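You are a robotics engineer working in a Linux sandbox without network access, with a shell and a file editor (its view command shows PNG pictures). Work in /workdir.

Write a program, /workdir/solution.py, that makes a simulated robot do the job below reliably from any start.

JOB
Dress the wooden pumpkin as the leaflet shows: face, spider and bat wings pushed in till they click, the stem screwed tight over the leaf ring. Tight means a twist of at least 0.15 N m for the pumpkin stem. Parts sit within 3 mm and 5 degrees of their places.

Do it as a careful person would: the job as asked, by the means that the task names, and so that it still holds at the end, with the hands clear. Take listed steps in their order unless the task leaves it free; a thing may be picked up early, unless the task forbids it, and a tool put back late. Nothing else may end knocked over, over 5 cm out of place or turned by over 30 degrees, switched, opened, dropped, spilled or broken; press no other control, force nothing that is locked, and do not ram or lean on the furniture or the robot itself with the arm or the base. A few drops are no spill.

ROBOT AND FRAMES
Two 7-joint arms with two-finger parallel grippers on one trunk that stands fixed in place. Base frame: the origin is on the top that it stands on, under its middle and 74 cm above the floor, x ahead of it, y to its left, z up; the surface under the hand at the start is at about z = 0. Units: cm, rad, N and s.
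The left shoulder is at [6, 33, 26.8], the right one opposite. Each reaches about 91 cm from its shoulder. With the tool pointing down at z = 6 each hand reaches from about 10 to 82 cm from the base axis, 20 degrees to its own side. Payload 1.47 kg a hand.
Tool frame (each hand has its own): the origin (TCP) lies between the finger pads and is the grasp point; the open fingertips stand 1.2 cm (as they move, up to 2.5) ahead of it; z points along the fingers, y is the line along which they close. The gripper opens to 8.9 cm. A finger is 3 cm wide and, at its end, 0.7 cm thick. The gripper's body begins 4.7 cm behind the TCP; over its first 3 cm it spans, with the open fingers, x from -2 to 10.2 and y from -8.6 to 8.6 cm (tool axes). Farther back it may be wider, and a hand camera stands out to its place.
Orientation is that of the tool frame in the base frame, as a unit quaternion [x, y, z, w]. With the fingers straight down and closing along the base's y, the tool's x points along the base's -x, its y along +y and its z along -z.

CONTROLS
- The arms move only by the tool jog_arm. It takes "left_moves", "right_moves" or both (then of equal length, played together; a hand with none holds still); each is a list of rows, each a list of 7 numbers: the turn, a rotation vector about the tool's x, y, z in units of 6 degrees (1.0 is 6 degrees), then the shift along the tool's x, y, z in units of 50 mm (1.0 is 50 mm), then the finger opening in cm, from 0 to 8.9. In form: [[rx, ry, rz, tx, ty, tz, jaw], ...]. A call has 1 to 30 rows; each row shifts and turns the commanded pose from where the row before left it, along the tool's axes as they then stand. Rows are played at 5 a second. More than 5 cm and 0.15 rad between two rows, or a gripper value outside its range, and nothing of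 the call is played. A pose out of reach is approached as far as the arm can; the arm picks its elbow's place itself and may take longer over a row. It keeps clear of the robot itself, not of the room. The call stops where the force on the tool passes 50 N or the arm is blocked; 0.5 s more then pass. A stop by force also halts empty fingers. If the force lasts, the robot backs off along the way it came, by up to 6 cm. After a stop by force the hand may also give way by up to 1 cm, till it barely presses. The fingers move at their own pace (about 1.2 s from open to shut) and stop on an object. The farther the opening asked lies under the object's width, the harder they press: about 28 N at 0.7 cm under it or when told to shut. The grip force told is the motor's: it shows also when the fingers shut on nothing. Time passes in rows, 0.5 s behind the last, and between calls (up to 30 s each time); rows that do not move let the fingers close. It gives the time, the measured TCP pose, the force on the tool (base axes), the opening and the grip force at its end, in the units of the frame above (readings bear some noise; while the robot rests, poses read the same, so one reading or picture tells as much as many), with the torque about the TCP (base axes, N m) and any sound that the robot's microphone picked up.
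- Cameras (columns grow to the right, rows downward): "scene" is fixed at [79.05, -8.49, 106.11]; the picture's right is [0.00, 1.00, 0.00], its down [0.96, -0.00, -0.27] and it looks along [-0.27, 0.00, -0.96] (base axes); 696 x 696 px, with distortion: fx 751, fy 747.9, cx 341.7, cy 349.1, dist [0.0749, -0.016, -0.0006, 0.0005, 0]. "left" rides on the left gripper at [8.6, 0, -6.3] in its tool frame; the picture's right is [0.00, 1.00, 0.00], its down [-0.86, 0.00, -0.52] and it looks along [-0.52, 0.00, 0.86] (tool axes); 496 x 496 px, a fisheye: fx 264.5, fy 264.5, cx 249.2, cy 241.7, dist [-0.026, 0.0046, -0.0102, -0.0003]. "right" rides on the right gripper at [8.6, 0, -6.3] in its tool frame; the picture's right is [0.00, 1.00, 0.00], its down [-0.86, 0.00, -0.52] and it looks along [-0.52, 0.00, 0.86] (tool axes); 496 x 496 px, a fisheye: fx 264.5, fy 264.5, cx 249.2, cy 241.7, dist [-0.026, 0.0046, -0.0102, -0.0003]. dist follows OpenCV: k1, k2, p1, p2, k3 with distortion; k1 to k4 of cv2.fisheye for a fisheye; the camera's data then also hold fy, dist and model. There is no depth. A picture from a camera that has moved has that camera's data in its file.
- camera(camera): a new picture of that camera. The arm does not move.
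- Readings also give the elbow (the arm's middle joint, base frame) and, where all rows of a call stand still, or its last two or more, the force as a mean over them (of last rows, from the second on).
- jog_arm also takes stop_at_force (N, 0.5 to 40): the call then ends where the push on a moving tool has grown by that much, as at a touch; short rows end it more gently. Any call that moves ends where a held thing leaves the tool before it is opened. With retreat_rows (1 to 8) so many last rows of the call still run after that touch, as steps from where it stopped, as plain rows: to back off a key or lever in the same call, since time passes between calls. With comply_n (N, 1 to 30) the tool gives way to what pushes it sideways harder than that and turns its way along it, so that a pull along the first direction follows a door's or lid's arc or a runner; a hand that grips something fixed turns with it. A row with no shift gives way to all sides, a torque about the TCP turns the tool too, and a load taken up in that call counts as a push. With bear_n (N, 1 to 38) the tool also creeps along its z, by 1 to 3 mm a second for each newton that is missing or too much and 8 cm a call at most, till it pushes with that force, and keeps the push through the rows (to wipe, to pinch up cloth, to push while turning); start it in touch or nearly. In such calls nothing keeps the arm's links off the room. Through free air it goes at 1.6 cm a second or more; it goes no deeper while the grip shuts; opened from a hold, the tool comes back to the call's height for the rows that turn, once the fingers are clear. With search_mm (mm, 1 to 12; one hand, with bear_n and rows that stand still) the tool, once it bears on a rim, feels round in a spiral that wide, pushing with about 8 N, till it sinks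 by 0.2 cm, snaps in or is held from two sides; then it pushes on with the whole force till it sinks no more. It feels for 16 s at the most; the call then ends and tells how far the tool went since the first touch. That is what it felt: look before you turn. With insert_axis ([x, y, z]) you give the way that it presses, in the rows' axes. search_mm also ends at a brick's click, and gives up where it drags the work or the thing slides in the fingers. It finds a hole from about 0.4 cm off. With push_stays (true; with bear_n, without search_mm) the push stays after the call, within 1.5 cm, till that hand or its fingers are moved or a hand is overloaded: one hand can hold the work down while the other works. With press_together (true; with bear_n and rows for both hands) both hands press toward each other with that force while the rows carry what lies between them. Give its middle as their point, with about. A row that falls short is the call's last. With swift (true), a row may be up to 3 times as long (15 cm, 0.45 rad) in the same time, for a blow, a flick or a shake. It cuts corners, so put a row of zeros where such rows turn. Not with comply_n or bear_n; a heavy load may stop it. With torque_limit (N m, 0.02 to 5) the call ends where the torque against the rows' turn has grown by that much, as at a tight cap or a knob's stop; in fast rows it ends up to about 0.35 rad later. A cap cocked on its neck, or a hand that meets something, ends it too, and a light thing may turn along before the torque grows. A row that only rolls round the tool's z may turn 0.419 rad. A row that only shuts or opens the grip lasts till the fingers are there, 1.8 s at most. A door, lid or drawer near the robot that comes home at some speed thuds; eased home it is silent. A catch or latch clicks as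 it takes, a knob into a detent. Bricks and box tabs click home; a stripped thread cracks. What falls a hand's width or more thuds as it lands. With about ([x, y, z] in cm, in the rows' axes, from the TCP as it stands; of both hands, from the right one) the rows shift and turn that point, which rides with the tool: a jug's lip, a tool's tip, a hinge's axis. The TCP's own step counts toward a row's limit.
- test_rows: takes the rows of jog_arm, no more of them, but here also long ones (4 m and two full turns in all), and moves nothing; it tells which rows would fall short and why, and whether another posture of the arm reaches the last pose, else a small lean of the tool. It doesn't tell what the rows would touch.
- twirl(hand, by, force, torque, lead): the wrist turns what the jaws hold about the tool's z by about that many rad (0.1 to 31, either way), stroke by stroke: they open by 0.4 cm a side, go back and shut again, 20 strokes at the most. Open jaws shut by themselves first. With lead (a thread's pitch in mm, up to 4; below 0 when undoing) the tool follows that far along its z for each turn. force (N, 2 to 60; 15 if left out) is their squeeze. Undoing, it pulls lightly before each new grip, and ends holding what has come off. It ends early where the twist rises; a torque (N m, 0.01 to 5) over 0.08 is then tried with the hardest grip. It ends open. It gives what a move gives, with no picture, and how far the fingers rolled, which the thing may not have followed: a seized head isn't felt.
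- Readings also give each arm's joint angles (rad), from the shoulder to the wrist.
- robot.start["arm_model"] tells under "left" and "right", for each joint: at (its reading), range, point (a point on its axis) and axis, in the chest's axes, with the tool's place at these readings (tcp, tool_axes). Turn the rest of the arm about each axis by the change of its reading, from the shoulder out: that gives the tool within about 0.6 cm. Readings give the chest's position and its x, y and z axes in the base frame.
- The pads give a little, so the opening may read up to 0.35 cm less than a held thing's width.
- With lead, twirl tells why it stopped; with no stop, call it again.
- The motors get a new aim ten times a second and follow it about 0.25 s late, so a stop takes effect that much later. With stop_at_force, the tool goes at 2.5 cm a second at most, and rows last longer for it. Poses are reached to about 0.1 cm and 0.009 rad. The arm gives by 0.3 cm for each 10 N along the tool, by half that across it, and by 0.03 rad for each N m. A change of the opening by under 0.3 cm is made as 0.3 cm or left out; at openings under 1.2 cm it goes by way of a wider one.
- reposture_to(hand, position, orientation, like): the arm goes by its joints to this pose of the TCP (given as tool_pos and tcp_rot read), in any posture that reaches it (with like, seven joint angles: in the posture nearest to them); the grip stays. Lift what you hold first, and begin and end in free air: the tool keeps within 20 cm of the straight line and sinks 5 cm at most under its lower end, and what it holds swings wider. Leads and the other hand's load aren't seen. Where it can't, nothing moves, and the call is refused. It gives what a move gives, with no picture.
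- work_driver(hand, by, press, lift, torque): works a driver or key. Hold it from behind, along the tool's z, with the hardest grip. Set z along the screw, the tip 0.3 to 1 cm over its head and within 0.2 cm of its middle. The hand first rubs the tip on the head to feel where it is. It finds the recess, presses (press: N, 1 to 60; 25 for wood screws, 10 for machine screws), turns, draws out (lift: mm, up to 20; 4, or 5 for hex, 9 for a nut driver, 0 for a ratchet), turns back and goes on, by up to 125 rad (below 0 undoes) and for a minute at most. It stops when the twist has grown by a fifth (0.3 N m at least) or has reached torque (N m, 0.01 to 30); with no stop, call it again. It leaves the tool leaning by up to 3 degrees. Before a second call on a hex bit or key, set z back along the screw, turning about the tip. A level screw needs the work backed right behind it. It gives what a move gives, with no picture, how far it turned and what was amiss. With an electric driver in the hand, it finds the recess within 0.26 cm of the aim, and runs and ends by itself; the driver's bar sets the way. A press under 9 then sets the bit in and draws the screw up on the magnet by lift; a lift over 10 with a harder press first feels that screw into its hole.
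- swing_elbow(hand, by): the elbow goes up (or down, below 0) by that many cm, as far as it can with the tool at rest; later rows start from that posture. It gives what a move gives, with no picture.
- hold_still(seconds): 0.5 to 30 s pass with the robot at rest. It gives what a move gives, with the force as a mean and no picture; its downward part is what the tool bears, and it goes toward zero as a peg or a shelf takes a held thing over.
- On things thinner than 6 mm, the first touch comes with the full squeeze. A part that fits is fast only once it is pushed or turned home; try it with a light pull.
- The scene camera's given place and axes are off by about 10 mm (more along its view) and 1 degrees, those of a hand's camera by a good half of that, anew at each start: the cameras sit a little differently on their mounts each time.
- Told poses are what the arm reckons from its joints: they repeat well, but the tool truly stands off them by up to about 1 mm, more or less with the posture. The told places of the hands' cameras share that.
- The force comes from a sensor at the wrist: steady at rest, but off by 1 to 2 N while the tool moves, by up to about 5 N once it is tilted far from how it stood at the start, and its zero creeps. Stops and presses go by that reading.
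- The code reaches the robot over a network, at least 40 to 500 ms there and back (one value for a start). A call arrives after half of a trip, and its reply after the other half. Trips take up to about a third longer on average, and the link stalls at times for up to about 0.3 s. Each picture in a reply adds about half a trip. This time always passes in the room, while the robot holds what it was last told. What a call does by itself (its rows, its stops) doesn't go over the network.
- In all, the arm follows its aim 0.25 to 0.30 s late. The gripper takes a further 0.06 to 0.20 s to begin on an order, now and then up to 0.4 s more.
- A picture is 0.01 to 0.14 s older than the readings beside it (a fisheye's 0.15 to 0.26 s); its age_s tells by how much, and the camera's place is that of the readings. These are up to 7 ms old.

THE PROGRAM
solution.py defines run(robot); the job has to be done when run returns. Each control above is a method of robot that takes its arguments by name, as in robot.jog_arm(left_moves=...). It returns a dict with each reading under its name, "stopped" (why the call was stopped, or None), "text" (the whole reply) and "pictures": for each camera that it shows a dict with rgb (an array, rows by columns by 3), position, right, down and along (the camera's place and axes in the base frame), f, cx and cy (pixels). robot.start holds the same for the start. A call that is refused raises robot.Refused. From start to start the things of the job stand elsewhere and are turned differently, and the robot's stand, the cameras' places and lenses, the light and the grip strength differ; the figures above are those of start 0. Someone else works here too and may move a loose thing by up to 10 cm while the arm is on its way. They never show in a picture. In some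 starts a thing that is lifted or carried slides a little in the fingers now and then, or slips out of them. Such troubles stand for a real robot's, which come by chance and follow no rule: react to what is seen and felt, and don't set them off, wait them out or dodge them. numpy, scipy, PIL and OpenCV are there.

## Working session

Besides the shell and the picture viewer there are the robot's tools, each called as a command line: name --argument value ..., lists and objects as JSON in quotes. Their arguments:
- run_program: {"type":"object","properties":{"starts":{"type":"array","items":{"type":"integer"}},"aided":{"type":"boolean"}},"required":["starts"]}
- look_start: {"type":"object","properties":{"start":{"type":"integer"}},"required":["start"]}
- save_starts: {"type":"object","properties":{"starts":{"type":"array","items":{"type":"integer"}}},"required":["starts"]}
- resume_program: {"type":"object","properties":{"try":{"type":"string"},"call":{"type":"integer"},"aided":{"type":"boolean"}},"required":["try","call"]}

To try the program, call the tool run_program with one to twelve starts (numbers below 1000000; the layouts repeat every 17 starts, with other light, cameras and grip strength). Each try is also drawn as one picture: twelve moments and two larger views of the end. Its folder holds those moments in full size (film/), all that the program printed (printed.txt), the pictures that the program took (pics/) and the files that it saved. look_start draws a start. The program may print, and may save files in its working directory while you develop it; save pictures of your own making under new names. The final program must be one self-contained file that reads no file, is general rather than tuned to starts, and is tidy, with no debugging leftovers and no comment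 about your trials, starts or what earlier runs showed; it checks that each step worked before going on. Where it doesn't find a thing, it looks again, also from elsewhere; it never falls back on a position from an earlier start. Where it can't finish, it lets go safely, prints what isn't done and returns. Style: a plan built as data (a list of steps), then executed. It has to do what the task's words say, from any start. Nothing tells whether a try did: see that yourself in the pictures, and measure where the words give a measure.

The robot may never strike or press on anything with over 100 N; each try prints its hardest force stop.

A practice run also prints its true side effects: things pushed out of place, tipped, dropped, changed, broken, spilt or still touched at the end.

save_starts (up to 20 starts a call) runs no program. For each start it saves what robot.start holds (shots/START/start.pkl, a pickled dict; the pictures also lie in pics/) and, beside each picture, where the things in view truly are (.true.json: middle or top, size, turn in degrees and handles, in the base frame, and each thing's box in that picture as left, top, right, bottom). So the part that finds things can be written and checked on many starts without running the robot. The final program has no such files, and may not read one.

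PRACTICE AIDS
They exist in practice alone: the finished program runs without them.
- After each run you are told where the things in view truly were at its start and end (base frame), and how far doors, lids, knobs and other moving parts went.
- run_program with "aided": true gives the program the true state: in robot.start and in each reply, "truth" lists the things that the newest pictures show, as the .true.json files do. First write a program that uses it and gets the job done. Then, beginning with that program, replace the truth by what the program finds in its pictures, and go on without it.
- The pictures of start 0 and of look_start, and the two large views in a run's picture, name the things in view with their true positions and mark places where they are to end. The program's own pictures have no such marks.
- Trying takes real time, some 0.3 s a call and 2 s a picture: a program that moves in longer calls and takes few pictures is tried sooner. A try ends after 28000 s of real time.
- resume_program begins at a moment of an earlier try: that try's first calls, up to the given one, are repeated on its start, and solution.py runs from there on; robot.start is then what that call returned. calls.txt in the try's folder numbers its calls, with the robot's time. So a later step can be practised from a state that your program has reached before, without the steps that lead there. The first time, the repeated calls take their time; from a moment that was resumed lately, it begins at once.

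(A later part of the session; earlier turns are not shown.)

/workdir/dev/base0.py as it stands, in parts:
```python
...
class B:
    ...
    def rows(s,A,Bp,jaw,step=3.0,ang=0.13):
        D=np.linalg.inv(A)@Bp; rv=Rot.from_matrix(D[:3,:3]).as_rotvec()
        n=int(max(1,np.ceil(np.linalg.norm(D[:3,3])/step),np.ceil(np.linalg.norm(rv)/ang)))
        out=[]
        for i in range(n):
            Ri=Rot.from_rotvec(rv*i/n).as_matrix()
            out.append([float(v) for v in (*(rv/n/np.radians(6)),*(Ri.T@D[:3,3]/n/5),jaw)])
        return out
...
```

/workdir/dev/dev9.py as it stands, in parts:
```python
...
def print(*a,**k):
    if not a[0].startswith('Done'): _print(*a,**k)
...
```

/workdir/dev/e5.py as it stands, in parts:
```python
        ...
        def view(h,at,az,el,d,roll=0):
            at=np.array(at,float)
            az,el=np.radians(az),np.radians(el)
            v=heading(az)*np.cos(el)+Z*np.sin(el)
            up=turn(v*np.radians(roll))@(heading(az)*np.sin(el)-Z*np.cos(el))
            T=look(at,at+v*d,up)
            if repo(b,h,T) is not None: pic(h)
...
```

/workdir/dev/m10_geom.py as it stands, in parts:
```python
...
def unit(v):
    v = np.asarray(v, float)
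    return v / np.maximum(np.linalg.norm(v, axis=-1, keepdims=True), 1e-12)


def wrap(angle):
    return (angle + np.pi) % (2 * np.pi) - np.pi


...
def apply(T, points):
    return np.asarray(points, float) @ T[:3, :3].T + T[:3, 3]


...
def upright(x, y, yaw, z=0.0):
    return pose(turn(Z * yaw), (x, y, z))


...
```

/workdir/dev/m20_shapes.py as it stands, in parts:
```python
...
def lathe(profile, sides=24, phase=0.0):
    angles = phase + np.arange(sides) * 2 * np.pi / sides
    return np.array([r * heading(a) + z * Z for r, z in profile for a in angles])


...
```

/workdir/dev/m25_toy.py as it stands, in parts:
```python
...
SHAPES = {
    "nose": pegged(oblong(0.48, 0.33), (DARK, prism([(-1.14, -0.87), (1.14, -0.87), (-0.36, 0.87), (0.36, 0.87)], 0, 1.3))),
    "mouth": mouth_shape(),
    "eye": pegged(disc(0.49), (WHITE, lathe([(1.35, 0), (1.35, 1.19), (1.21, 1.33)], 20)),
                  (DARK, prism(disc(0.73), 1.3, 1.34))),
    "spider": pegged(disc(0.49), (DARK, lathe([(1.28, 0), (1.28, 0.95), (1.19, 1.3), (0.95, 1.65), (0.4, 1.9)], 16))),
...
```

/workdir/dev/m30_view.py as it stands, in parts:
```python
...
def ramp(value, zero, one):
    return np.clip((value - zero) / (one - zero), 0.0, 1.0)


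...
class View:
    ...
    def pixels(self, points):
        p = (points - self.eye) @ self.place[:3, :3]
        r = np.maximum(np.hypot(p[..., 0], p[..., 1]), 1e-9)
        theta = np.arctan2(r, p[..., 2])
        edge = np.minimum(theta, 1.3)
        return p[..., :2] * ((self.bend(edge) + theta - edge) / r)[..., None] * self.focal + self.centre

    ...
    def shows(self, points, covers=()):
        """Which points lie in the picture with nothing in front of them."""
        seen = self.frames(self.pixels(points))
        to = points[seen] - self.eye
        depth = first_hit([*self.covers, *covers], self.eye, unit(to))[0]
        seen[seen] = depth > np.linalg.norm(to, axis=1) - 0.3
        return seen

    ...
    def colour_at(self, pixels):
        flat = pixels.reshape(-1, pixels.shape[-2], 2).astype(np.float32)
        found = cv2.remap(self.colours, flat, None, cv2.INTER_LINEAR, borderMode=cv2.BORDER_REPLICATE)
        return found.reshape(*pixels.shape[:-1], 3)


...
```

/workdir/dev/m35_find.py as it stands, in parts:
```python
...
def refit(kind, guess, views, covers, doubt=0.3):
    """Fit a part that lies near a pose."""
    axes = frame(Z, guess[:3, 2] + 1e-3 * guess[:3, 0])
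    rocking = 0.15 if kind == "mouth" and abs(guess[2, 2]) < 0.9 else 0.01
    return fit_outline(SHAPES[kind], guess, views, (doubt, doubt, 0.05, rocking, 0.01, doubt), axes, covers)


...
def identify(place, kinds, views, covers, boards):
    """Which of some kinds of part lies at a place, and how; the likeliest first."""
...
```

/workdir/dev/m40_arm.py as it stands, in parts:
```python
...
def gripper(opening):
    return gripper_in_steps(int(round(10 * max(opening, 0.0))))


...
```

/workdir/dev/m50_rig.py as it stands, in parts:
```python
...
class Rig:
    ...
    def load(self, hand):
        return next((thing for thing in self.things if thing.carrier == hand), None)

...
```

View /workdir/v/a.png

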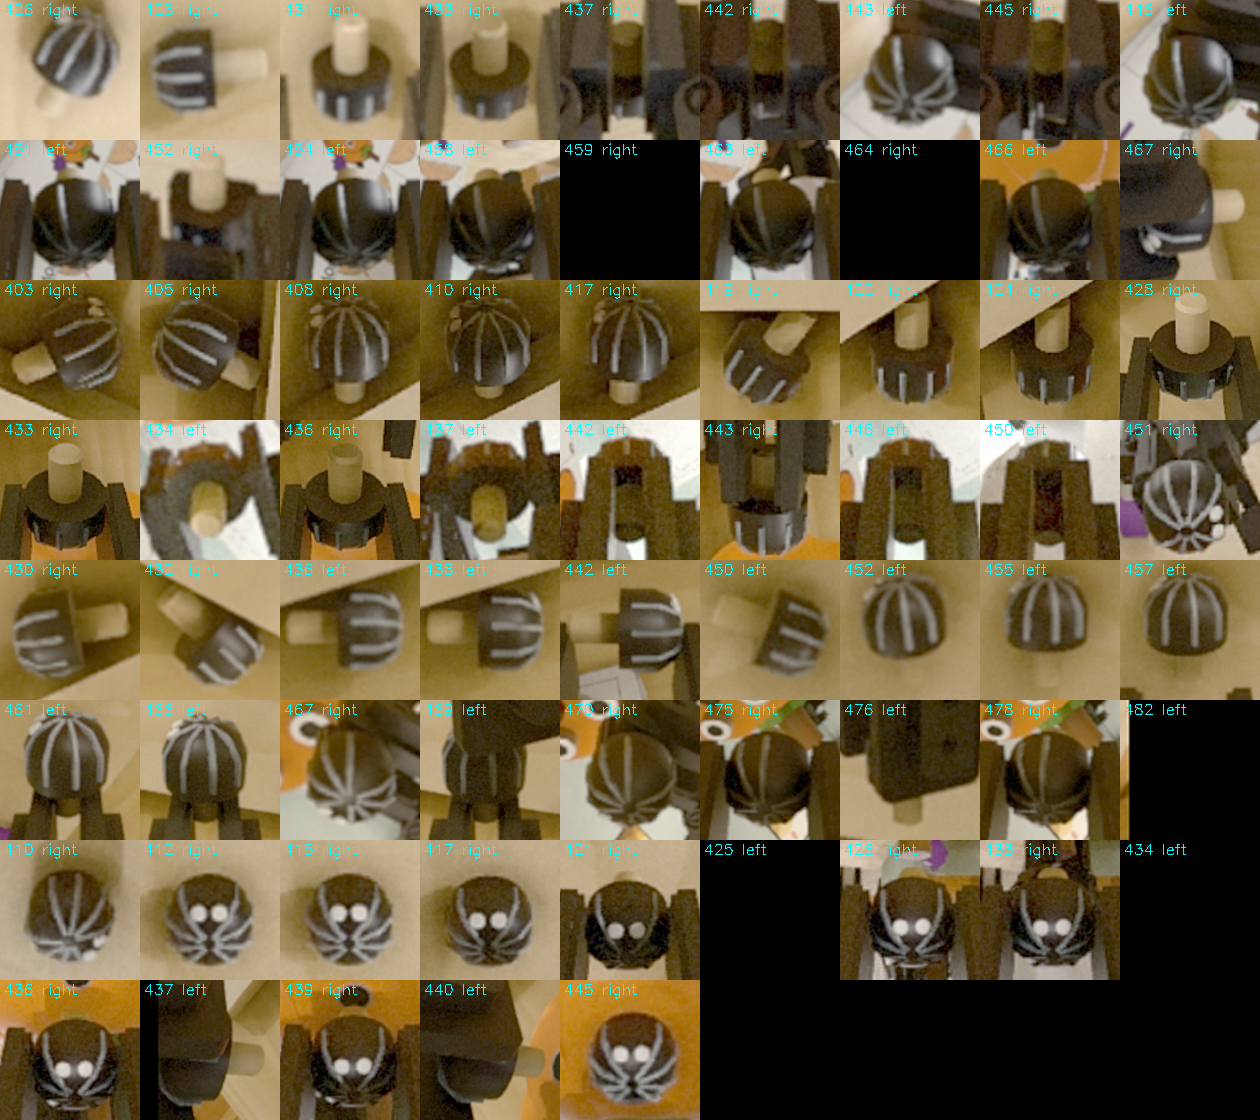

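```bash
cd /workdir/dev; cat > a82.py <<'EOF'
from t2 import *
D=pickle.load(open('spider.pkl','rb')); rows=[]
prof=np.array([(1.28,0),(1.28, 0.2), (1.28, 0.7), (1.26, 1.05), (1.19, 1.3), (1.06, 1.5), (0.93, 1.66), (0.75, 1.78),(.4,1.9)])
s_=np.r_[0,np.cumsum(np.linalg.norm(np.diff(prof,axis=0),axis=1))]; u=np.linspace(0,s_[-1],48); pr=np.c_[np.interp(u,s_,prof[:,0]),np.interp(u,s_,prof[:,1])]
dots=lathe(pr,180).reshape(48,180,3); A=0;W=1e-6
for s in (48,49,37):
    vs,things,lines=D[f'025_start{s}']
    for v in vs: v.covers=[(gripper(w),T) for w,T in v.covers]
    t=[t for t in vs[0].truth if 'spider' in t['name']][0]
    T=refit('spider',upright(*t['centre'][:2],np.radians(t['yaw']),2.22),vs[:4],[]).pose; T=upright(*T[:2,3],np.radians(t['yaw']),T[2,3]); a=0;w=1e-6
    for v in vs[:4]:
        pts,nr=apply(T,dots),unit(dots-np.minimum(dots[...,2:],.8)*Z)@T[:3,:3].T
        k=ramp((unit(v.eye-pts)*nr).sum(2),.25,.9)**2*v.shows(pts); a=a+k*v.colour_at(v.pixels(pts)).mean(-1); w=w+k
    rows.append(a/w); A=A+a; W=W+w
M=A/W; rows.append(M)
im=cv2.resize((np.clip(np.vstack(rows)/np.percentile(M,99.5),0,1)**.6*255).astype(np.uint8),None,fx=5,fy=3,interpolation=cv2.INTER_NEAREST); cv2.imwrite('/workdir/v/a.png',im)
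for r in (10,16,22,28,34,40):
    m=(A[r-2:r+3].sum(0)/W[r-2:r+3].sum(0)); print(pr[r],[int(2*i) for i in signal.find_peaks(m,prominence=.08)[0]],m.max().round(2),np.median(m).round(2))
EOF
python a82.py
```

```text
[1.28 0.5 ] [18, 54, 198, 230, 310, 340] 0.4 0.1
[1.27 0.8 ] [18, 54, 192, 230, 310, 340] 0.49 0.11
[1.25 1.09] [18, 54, 110, 194, 230, 310, 340] 0.65 0.12
[1.14 1.37] [20, 54, 136, 158, 196, 232, 308, 342] 0.74 0.18
[0.97 1.61] [20, 54, 132, 160, 196, 248, 288, 342] 1.13 0.32
[0.73 1.79] [20, 56, 130, 162, 196, 250, 288, 344] 0.67 0.36
```

View /workdir/v/a.png

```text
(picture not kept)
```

```bash
cd /workdir/dev; cat > a83.py <<'EOF'
from t2 import *
D=pickle.load(open('spider.pkl','rb'))
rings = [(1.28, 0.2), (1.28, 0.5),(1.28, 0.8), (1.26, 1.05), (1.19, 1.3), (1.06, 1.5), (0.93, 1.66), (0.75, 1.78)]
dots = lathe(rings, 180).reshape(len(rings), 180, 3)
around = np.arctan2(dots[..., 1], np.abs(dots[..., 0]))
legs = (np.abs(np.abs(np.abs(around)-.6)-.3)*np.hypot(dots[...,0],dots[...,1])<.1) & (dots[..., 2] > 0.3)
eyes = np.min([np.linalg.norm(dots - (x, -0.87, 1.67), axis=2) for x in (-0.3, 0.3)], axis=0) < 0.23
def curve(T,view,hp,lg,ew):
    paint=np.maximum(0.5*legs,ew*eyes)
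    f=lambda a: ndimage.gaussian_filter1d(a,1,mode='wrap')-(ndimage.gaussian_filter1d(a,hp,mode='wrap') if hp else 0)
    turned = np.array([np.roll(f(paint), k, axis=1) for k in range(180)])
    points, normals = apply(T, dots), unit(dots - np.minimum(dots[..., 2:], 0.8) * Z) @ T[:3, :3].T
    weight = ramp((unit(view.eye - points) * normals).sum(2), 0.2, 0.5) * view.shows(points) + 1e-9
    c=view.colour_at(view.pixels(points)).mean(-1); c=np.log(c+.05) if lg else c
    a, b = (v - (v * weight).sum((-2, -1), keepdims=True) / weight.sum() for v in (turned, f(c)))
    return (weight * a * b).sum((1, 2)) / np.sqrt((weight * a * a).sum((1, 2)) * (weight * b * b).sum() + 1e-9)*weight.sum()/400
if __name__=='__main__':
  for run,(vs,things,lines) in D.items():
    for v in vs: v.covers=[(gripper(w),T) for w,T in v.covers]
    c=lambda v:[t for t in v.truth if 'spider' in t['name']][0]['centre']
    vs=[v for v in vs[:4] if np.allclose(c(v),c(vs[0]),atol=.15)]
    if len(vs)<2: continue
    boards=[T for k,T,_ in things if k=='board']; cov=[(SHAPES['board'],T) for T in boards]
    T=identify(np.array(c(vs[0])),{'spider'},vs[:2],cov,boards)[0].pose
    T=refit('spider',T,vs,cov,.15).pose; out=[]
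    for cfg in ((0,0,1),(8,0,1),(8,1,.7),(15,1,.7)):
        a=sum(curve(T,v,*cfg) for v in vs); pk=np.flatnonzero(a==ndimage.maximum_filter1d(a,15,mode='wrap')); pk=pk[np.argsort(-a[pk])][:2]
        out.append(' '.join('%4d:%.2f'%(np.degrees(wrap(i*np.pi/90)),a[i]) for i in pk))
    print(run[-2:],len(vs),' | '.join(out))
EOF
python a83.py
```

```text
34 4  144:2.17   -1:2.13 |   -1:2.51  144:2.42 |  144:2.45   -1:2.44 |  144:2.30  -38:2.23
36 2    0:1.29 -144:1.09 |    0:1.44 -144:1.44 |    2:1.47 -144:1.47 |    0:1.46 -144:1.36
37 4    0:4.89  -34:2.65 |    2:4.83 -180:2.26 |    2:4.76 -180:3.20 |    2:4.71 -180:3.00
40 4   -1:2.78  -38:2.08 |   -1:2.69  176:2.19 |   -3:2.58  176:2.36 |   -3:2.49  176:2.20
41 4    0:3.36   36:2.46 |    0:3.18 -144:2.65 |    2:3.09 -144:2.95 |    2:2.98 -180:2.63
42 4    0:2.71   34:1.95 |   -1:2.78  178:2.68 |   -1:2.59  178:2.53 |    0:2.35 -180:2.15
46 4    2:3.69 -108:2.60 |    2:3.77 -144:3.69 |    2:3.84 -144:3.70 |    2:3.64 -144:3.26
47 4    2:2.16 -142:1.81 |    2:3.11 -142:3.01 |    2:3.62 -144:3.36 |    2:3.36 -144:2.86
48 4    0:5.03  -34:2.48 |    2:4.79 -180:2.23 |    2:4.73 -180:3.24 |    2:4.75 -180:2.97
49 4    2:4.72  -32:2.41 |    4:4.69 -176:2.08 |    4:4.67 -176:3.23 |    4:4.61 -176:2.84
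50 4    0:2.01 -180:1.92 |  -72:1.78 -180:1.75 | -180:1.72  -72:1.67 | -180:1.63    0:1.61
```

```bash
cd /workdir/dev; ls; wc -l m*.py
```

```text
a1.py
a10.py
a11.py
a12.py
a13.py
a14.py
a15.py
a16.py
a17.py
a18.py
a19.py
a2.py
a20.py
a21.py
a22.py
a23.py
a24.py
a25.py
a26.py
a27.py
a28.py
a29.py
a3.py
a30.py
a31.py
a32.py
a33.py
a34.py
a4.py
a40.py
a41.py
a42.py
a43.py
a44.py
a45.py
a46.py
a5.py
a50.py
a51.py
a52.py
a53.py
a54.py
a55.py
a56.py
a57.py
a58.py
a59.py
a6.py
a60.py
a61.py
a62.py
a63.py
a64.py
a7.py
a70.py
a71.py
a72.py
a73.py
a74.py
a75.py
a76.py
a77.py
a78.py
a79.py
a8.py
a80.py
a81.py
a82.py
a83.py
a9.py
ap1.py
ap2.py
ap3.py
ap4.py
ap5.py
ap6.py
ap7.py
ap8.py
ap9.py
b.sh
bak1
bak2
bak3
base0.py
c13.pkl
cal0.py
col.npy
col2.pkl
corner.pkl
dev9.py
devwrap.py
e1.py
e10.py
e11.py
e12.py
e13.py
e14.py
e2.py
e20.py
e21.py
e3.py
e30.py
e4.py
e5.py
e6.py
e7.py
e8.py
e9.py
ed.py
f.sh
fake.py
fake2.py
furn.pkl
head0.py
id1.pkl
id2.pkl
k0.py
kin0.py
l.sh
layouts.pkl
m00_head.py
m10_geom.py
m20_shapes.py
m25_toy.py
m30_view.py
m35_find.py
m40_arm.py
m45_grip.py
m50_rig.py
m60_scout.py
m70_carry.py
m80_dress.py
m90_run.py
mont.py
mounts.pkl
o1.txt
o2.txt
old_m30.txt
sift.pkl
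spider.pkl
t0.py
t1.py
t2.py
t3.py
t4.py
truth.py
view0.py
wingcases.pkl
x9.py
    18 m00_head.py
   108 m10_geom.py
   123 m20_shapes.py
   106 m25_toy.py
   311 m30_view.py
   228 m35_find.py
   141 m40_arm.py
   123 m45_grip.py
   301 m50_rig.py
   177 m60_scout.py
   189 m70_carry.py
   365 m80_dress.py
    29 m90_run.py
    13 mont.py
  2232 total
```

```bash
cd /workdir/dev; cat m00_head.py m10_geom.py m20_shapes.py m25_toy.py
```

```text
"""Dress the wooden peg pumpkin as its leaflet shows."""

import collections
import contextlib
import copy
import functools
import itertools
import time

import cv2
import numpy as np
from scipy import ndimage, signal
from scipy.optimize import linear_sum_assignment
from scipy.sparse.csgraph import dijkstra
from scipy.spatial import ConvexHull, cKDTree
from scipy.spatial.distance import cdist
from scipy.spatial.transform import Rotation

# ---------------------------------------------------------------- geometry

HANDS = ("left", "right")
X, Y, Z = np.eye(3)


def other(hand):
    return HANDS[hand == "left"]


def side_of(hand):
    return 1.0 if hand == "left" else -1.0


def first(items):
    return items[0]


def unless(allowed):
    """No cost where something is allowed, and an endless one where it is not."""
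    return np.where(allowed, 0.0, np.inf)


def unit(v):
    v = np.asarray(v, float)
    return v / np.maximum(np.linalg.norm(v, axis=-1, keepdims=True), 1e-12)


def wrap(angle):
    return (angle + np.pi) % (2 * np.pi) - np.pi


def heading(angle):
    return np.array([np.cos(angle), np.sin(angle), 0.0])


def turn(vector):
    return Rotation.from_rotvec(vector).as_matrix()


def turn_vector(R):
    return Rotation.from_matrix(R[..., :3, :3]).as_rotvec()


def pose(R=None, p=(0.0, 0.0, 0.0)):
    T = np.eye(4)
    if R is not None:
        T[:3, :3] = R
    T[:3, 3] = p
    return T


def shift(p):
    return pose(None, p)


def spin(vector):
    return pose(turn(vector))


def inv(T):
    return pose(T[:3, :3].T, -T[:3, :3].T @ T[:3, 3])


def apply(T, points):
    return np.asarray(points, float) @ T[:3, :3].T + T[:3, 3]


def carry(poses, points):
    """The points as placed by each of many poses."""
    poses = np.asarray(poses)
    return points @ np.swapaxes(poses[..., :3, :3], -1, -2) + poses[..., None, :3, 3]


def frame(z, x):
    """Axes with the given z, and x as near to the given one as can be."""
    z = unit(z)
    x = unit(np.asarray(x, float) - z * np.dot(x, z))
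    return np.column_stack([x, np.cross(z, x), z])


def nudge(T, step):
    """The pose shifted by step[:3] and turned by step[3:], in its own axes."""
    return T @ pose(turn(step[3:]), step[:3])


def gap(A, B):
    """Distance and angle between two poses."""
    D = inv(A) @ B
    return np.linalg.norm(D[:3, 3]), np.linalg.norm(turn_vector(D))


def between(A, B, share):
    D = inv(A) @ B
    return A @ pose(turn(turn_vector(D) * share), D[:3, 3] * share)


def yaw_of(T):
    return np.arctan2(T[1, 0], T[0, 0])


def upright(x, y, yaw, z=0.0):
    return pose(turn(Z * yaw), (x, y, z))


def downward(p, yaw):
    """Tool pose with the fingers down and the camera toward the heading yaw."""
    return pose(frame(-Z, heading(yaw)), p)
# ---------------------------------------------------------------- shapes

AIR, DARK, WHITE, PEG, ORANGE, HOLE, PURPLE, GREEN, BROWN, WOOD, PAPER, TEAL, UNKNOWN = range(13)


class Shape:
    """A solid made of convex pieces, each given as (material, points)."""

    def __init__(self, pieces, spacing=0.14):
        self.pieces = [(material, np.asarray(points, float)) for material, points in pieces]
        self.materials = np.array([material for material, _ in pieces])
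        self.hulls = [ConvexHull(points) for _, points in self.pieces]
        planes = [np.unique(hull.equations.round(7), axis=0) for hull in self.hulls]
        self.planes = np.vstack(planes)
        self.starts = np.cumsum([0] + [len(p) for p in planes[:-1]])
        self.corners = np.vstack([hull.points[hull.vertices] for hull in self.hulls])
        self.middle = (self.corners.min(0) + self.corners.max(0)) / 2
        self.half = self.corners.max(0) - self.middle
        self.radius = np.linalg.norm(self.corners - self.middle, axis=1).max()
        self.spacing = spacing
        head = np.vstack([points for material, points in self.pieces if material != PEG])
        self.head = (head.min(0) + head.max(0)) / 2

    def edges(self):
        """Dots along all edges: place, direction, the two faces' normals, material, length."""
        rows = []
        for material, hull in zip(self.materials, self.hulls):
            for face, k in np.argwhere(hull.neighbors > np.arange(len(hull.neighbors))[:, None]):
                n1, n2 = hull.equations[[face, hull.neighbors[face, k]], :3]
                if n1 @ n2 < 0.99999:
                    a, b = hull.points[np.delete(hull.simplices[face], k)]
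                    length = np.linalg.norm(b - a)
                    count = max(1, round(length / self.spacing))
                    rest = [*unit(b - a), *n1, *n2, material, length / count]
                    rows += [[*(a + (b - a) * (i + 0.5) / count), *rest] for i in range(count)]
        rows = np.array(rows)
        return (*np.split(rows[:, :12], 4, axis=1), rows[:, 12].astype(int), rows[:, 13])

    def skin(self):
        """Points spread over the surface."""
        step, points = 2 * self.spacing, []
        for hull in self.hulls:
            for a, b, c in hull.points[hull.simplices]:
                n = int(max(np.linalg.norm([a - b, b - c, c - a], axis=1)) / step * 1.5) + 1
                i, j = np.triu_indices(n + 1)
                points.append(a + np.outer(i, b - a) / n + np.outer(n - j, c - a) / n)
        points = np.vstack([self.edges[0], *points])
        spread = np.unique(np.round(points / step), axis=0, return_index=True)[1]
        return np.vstack([np.unique(self.corners, axis=0), points[spread]])

    def fences(self):
        """Each piece's faces, with more planes laid against its corners."""
        ways = unit(np.delete(box(*[(-1, 0, 1)] * 3), 13, axis=0))
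        faces = np.split(self.planes, self.starts[1:])
        return np.vstack([np.r_[own, np.c_[ways, -(points @ ways.T).max(0)]]
                          for own, (_, points) in zip(faces, self.pieces)]).T.copy()

    def rests(self):
        """The directions that point down in the ways that the solid can lie on a table."""
        weights = [hull.volume for hull in self.hulls]
        arms = self.corners - np.average([points.mean(0) for _, points in self.pieces], 0, weights)
        faces = np.unique(ConvexHull(arms).equations.round(5), axis=0)
        rocked = unit(faces[:, None, :3] + 0.01 * np.r_[np.eye(3), -np.eye(3)])
        return faces[((rocked @ arms.T).max(2) > -faces[:, 3:] - 1e-4).all(1), :3]

    def distance(self, points):
        """A close lower bound of each point's distance from the solid; below zero inside it."""
        starts = self.starts + 26 * np.arange(len(self.starts))
        found = [np.maximum.reduceat(some @ self.fences[:3] + self.fences[3], starts, axis=1).min(1)
                 for some in np.array_split(points.reshape(-1, 3), points.size // 1500 + 1)]
        return np.concatenate(found).reshape(points.shape[:-1])

    def cast(self, eye, rays):
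        """How far each ray goes until it meets the solid, and the material that it meets."""
        depth, material = np.full(len(rays), np.inf), np.full(len(rays), AIR)
        near = np.linalg.norm(np.cross(self.middle - eye, rays), axis=1) < self.radius
        if near.any():
            slope = rays[near] @ self.planes[:, :3].T + 1e-12
            t = -(self.planes[:, :3] @ eye + self.planes[:, 3]) / slope
            enter = np.maximum.reduceat(np.where(slope < 0, t, 0.0), self.starts, axis=1)
            leave = np.minimum.reduceat(np.where(slope > 0, t, np.inf), self.starts, axis=1)
            enter[(enter >= leave) | (enter <= 0)] = np.inf
            depth[near] = enter.min(1)
            material[near] = np.where(np.isfinite(depth[near]), self.materials[enter.argmin(1)], AIR)
        return depth, material


def box(x, y, z):
    return np.array(list(itertools.product(x, y, z)), float)


def prism(outline, low, high):
    return np.array([(x, y, z) for x, y in outline for z in (low, high)], float)


def lathe(profile, sides=24, phase=0.0):
    angles = phase + np.arange(sides) * 2 * np.pi / sides
    return np.array([r * heading(a) + z * Z for r, z in profile for a in angles])


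def oblong(half_x, half_y, rounding=0.0):
    corner = [(half_x, half_y) + rounding * (heading(a)[:2] - 1) for a in np.linspace(0, np.pi / 2, 4)]
    return np.unique([point * (x, y) for point in corner for x in (-1, 1) for y in (-1, 1)], axis=0)


def disc(radius):
    return lathe([(radius, 0.0)], 20)[:, :2]


def room_round(solids, centres, radii=0.0, enough=3.0):
    """How far balls stay from the table and from (shape, pose) pairs."""
    radii = np.broadcast_to(radii, centres.shape[:-1])
    room = np.minimum(centres[..., 2] - radii, enough)
    for shape, T in solids:
        local = (centres - T[:3, 3]) @ T[:3, :3]
        near = (np.abs(local - shape.middle) - shape.half).max(-1) < radii + enough
        if near.any():
            room[near] = np.minimum(room[near], shape.distance(local[near]) - radii[near])
    return room
# ---------------------------------------------------------------- the toy
# A part's frame lies under its head on the peg's axis: z points out of the pumpkin and y upward on it.

PEG_LENGTH, CROWN, STUD_TOP, RING_HEIGHT, STEM_HEIGHT, BOARD_TOP = 1.6, 12.2, 14.2, 0.9, 3.6, 2.2


def socket(azimuth, elevation, radius, height, aside=0.0):
    """A hole's frame in the pumpkin's, whose face looks along -y."""
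    azimuth, elevation = np.radians([azimuth, elevation])
    normal = heading(azimuth) * np.cos(elevation) + Z * np.sin(elevation)
    return pose(frame(normal, np.cross(Z, normal)), heading(azimuth) * radius + Z * height) @ shift(X * aside)


FACE = socket(-90, 32, 5.52, 7.58)
HOLES = {
    "nose": (FACE, oblong(0.545, 0.39)),
    "mouth": (FACE @ shift((0, -2.9, 0)), oblong(0.945, 0.39)),
    "left eye": (FACE @ shift((2.9, 2.3, 0)), disc(0.535)),
    "right eye": (FACE @ shift((-2.9, 2.3, 0)), disc(0.535)),
    "spider": (socket(42.3, 51.8, 5.84, 10.59), disc(0.535)),
    "left wing": (socket(0, 25, 7.85, 8.14, -0.4), oblong(0.45, 0.66)),
    "right wing": (socket(180, 25, 7.85, 8.14, 0.4), oblong(0.45, 0.66)),
}
SEATS = {**{name: seat for name, (seat, _) in HOLES.items()},
         "leaf ring": shift(CROWN * Z), "stem": shift((CROWN + RING_HEIGHT) * Z)}


def kind_of(name):
    return name.split()[-1]


@functools.lru_cache(maxsize=None)
def pumpkin_shape(fitted):
    """The pumpkin with the named parts on it."""
    body = lathe([(8.6 * np.cos(a), 6.1 + 6.8 * np.sin(a)) for a in np.linspace(-1.12, 1.12, 9)], 20)
    for seat in [shift(CROWN * Z)] + [seat for seat, _ in HOLES.values()]:
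        body -= np.maximum((body - seat[:3, 3]) @ seat[:3, 2], 0)[:, None] * seat[:3, 2]
    pieces = [(ORANGE, body), (PEG, prism(disc(0.495), CROWN - 0.1, STUD_TOP))]
    pieces += [(HOLE, apply(seat, prism(rim, -0.005, 0.01))) for name, (seat, rim) in HOLES.items() if name not in fitted]
    for name in fitted:
        own = [(UNKNOWN, prism(disc(2.9), 0, 0.8)), (GREEN, prism(disc(2.0), 0.8, RING_HEIGHT))]
        own = own if name == "leaf ring" else SHAPES[kind_of(name)].pieces
        pieces += [(material, apply(SEATS[name], points)) for material, points in own if material != PEG]
    return Shape(pieces)


def pegged(rim, *head):
    return Shape([(PEG, prism(rim, -PEG_LENGTH, 0.02)), *head], 0.1)


def mouth_shape():
    cuts = [[(2.77 * x, 0.45 + 0.68 * x * x), (2.77 * x, -1.18 + 1.27 * x * x)] for x in np.linspace(-1, 1, 7)]
    lips = [(DARK, prism(a + b, 0, 1.33)) for a, b in zip(cuts, cuts[1:])]
    teeth = [(WHITE, box((0.46 * s, 1.34 * s), (-0.24, 0.47), (1.3, 1.35))) for s in (-1, 1)]
    return pegged(oblong(0.88, 0.34), *lips, *teeth)


def spider_paint():
    """Rings of dots on the spider's back, and how bright its painted legs and eyes make each."""
    rings = [(1.28, 0.2), (1.28, 0.7), (1.26, 1.05), (1.19, 1.3), (1.06, 1.5), (0.93, 1.66), (0.75, 1.78)]
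    dots = lathe(rings, 180).reshape(len(rings), 180, 3)
    around = np.arctan2(dots[..., 1], dots[..., 0])
    legs = (np.cos(10 * around) < -0.6) & (np.abs(np.cos(around)) > 0.3) & (dots[..., 2] > 0.45)
    eyes = np.min([np.linalg.norm(dots - (x, -0.87, 1.67), axis=2) for x in (-0.3, 0.3)], axis=0) < 0.23
    return dots, np.maximum(0.4 * legs, eyes)


def wing_shape():
    rim = np.array([(0.99, 0), (1.9, 2.2), (2.79, 3.55), (2.15, 5.48), (0.4, 6.91), (-0.11, 5.75), (-1.33, 5.3),
                    (-0.96, 4.18), (-1.92, 3.05), (-1.16, 2.14), (-1.53, 0.85), (-0.98, 0)])
    plates = [(0, 1, 9, 10, 11), (1, 2, 3, 7, 8, 9), (2, 3, 5, 6, 7), (2, 3, 4, 5), (0, 1, 7, 9)]
    return pegged(oblong(0.38, 0.57), *[(PURPLE, np.roll(prism(rim[list(p)], -0.57, 0.57), 1, axis=1)) for p in plates])


def ring_shape():
    leaf = list(zip(np.linspace(-np.pi / 6, np.pi / 6, 7), (2.07, 2.35, 2.69, 2.89, 2.69, 2.35, 2.07)))
    leaves = [[(0, 0)] + [radius * heading(a + k * np.pi / 3)[:2] for a, radius in leaf] for k in range(6)]
    return Shape([(GREEN, prism(rim, 0, RING_HEIGHT)) for rim in leaves + [disc(2.0)]]
                 + [(UNKNOWN, prism(disc(0.55), -0.01, RING_HEIGHT + 0.01))])


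def stem_shape():
    profile = [(1.42, 0), (1.27, 1.2), (1.22, 2.45), (1.29, 3.48), (0.9, STEM_HEIGHT)]
    return Shape([(BROWN, lathe(stretch, 20)) for stretch in (profile[:2], profile[1:3], profile[2:])]
                 + [(UNKNOWN, prism(disc(0.55), -0.01, 0.01))])


PARTS = {**dict.fromkeys(("nose", "mouth", "eye", "spider"), (DARK, WHITE)),
         "wing": (PURPLE,), "ring": (GREEN,), "stem": (BROWN,)}
ROUND = ("eye", "spider", "ring", "stem")
PEGGED = ("nose", "mouth", "eye", "spider", "wing")
SHAPES = {
    "nose": pegged(oblong(0.48, 0.33), (DARK, prism([(-1.14, -0.87), (1.14, -0.87), (-0.36, 0.87), (0.36, 0.87)], 0, 1.3))),
    "mouth": mouth_shape(),
    "eye": pegged(disc(0.49), (WHITE, lathe([(1.35, 0), (1.35, 1.19), (1.21, 1.33)], 20)),
                  (DARK, prism(disc(0.73), 1.3, 1.34))),
    "spider": pegged(disc(0.49), (DARK, lathe([(1.28, 0), (1.28, 0.95), (1.19, 1.3), (0.95, 1.65), (0.4, 1.9)], 16))),
    "wing": wing_shape(),
    "ring": ring_shape(),
    "stem": stem_shape(),
    "leaflet": Shape([(PAPER, np.vstack([prism(oblong(21, 9.65), 0, 0.3), box((-21, 21), (4.8, 5.8), (26.5,))]))], 0.5),
    "board": Shape([(WOOD, prism(oblong(10.03, 13.02, 1.2), 0, BOARD_TOP))], 0.4),
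    "board top": Shape([(WOOD, prism(oblong(10.03, 13.02, 1.2), 2.05, 2.1))], 0.4),
    "bin": Shape([(TEAL, np.vstack([prism(oblong(11.77, 10.54, 2.18), 7.0, 7.3), prism(oblong(11.2, 10.0, 2.0), 0, 0.1)])),
                  (UNKNOWN, prism(oblong(10.7, 9.5, 1.5), 7, 7.4))], 0.5),
}
```

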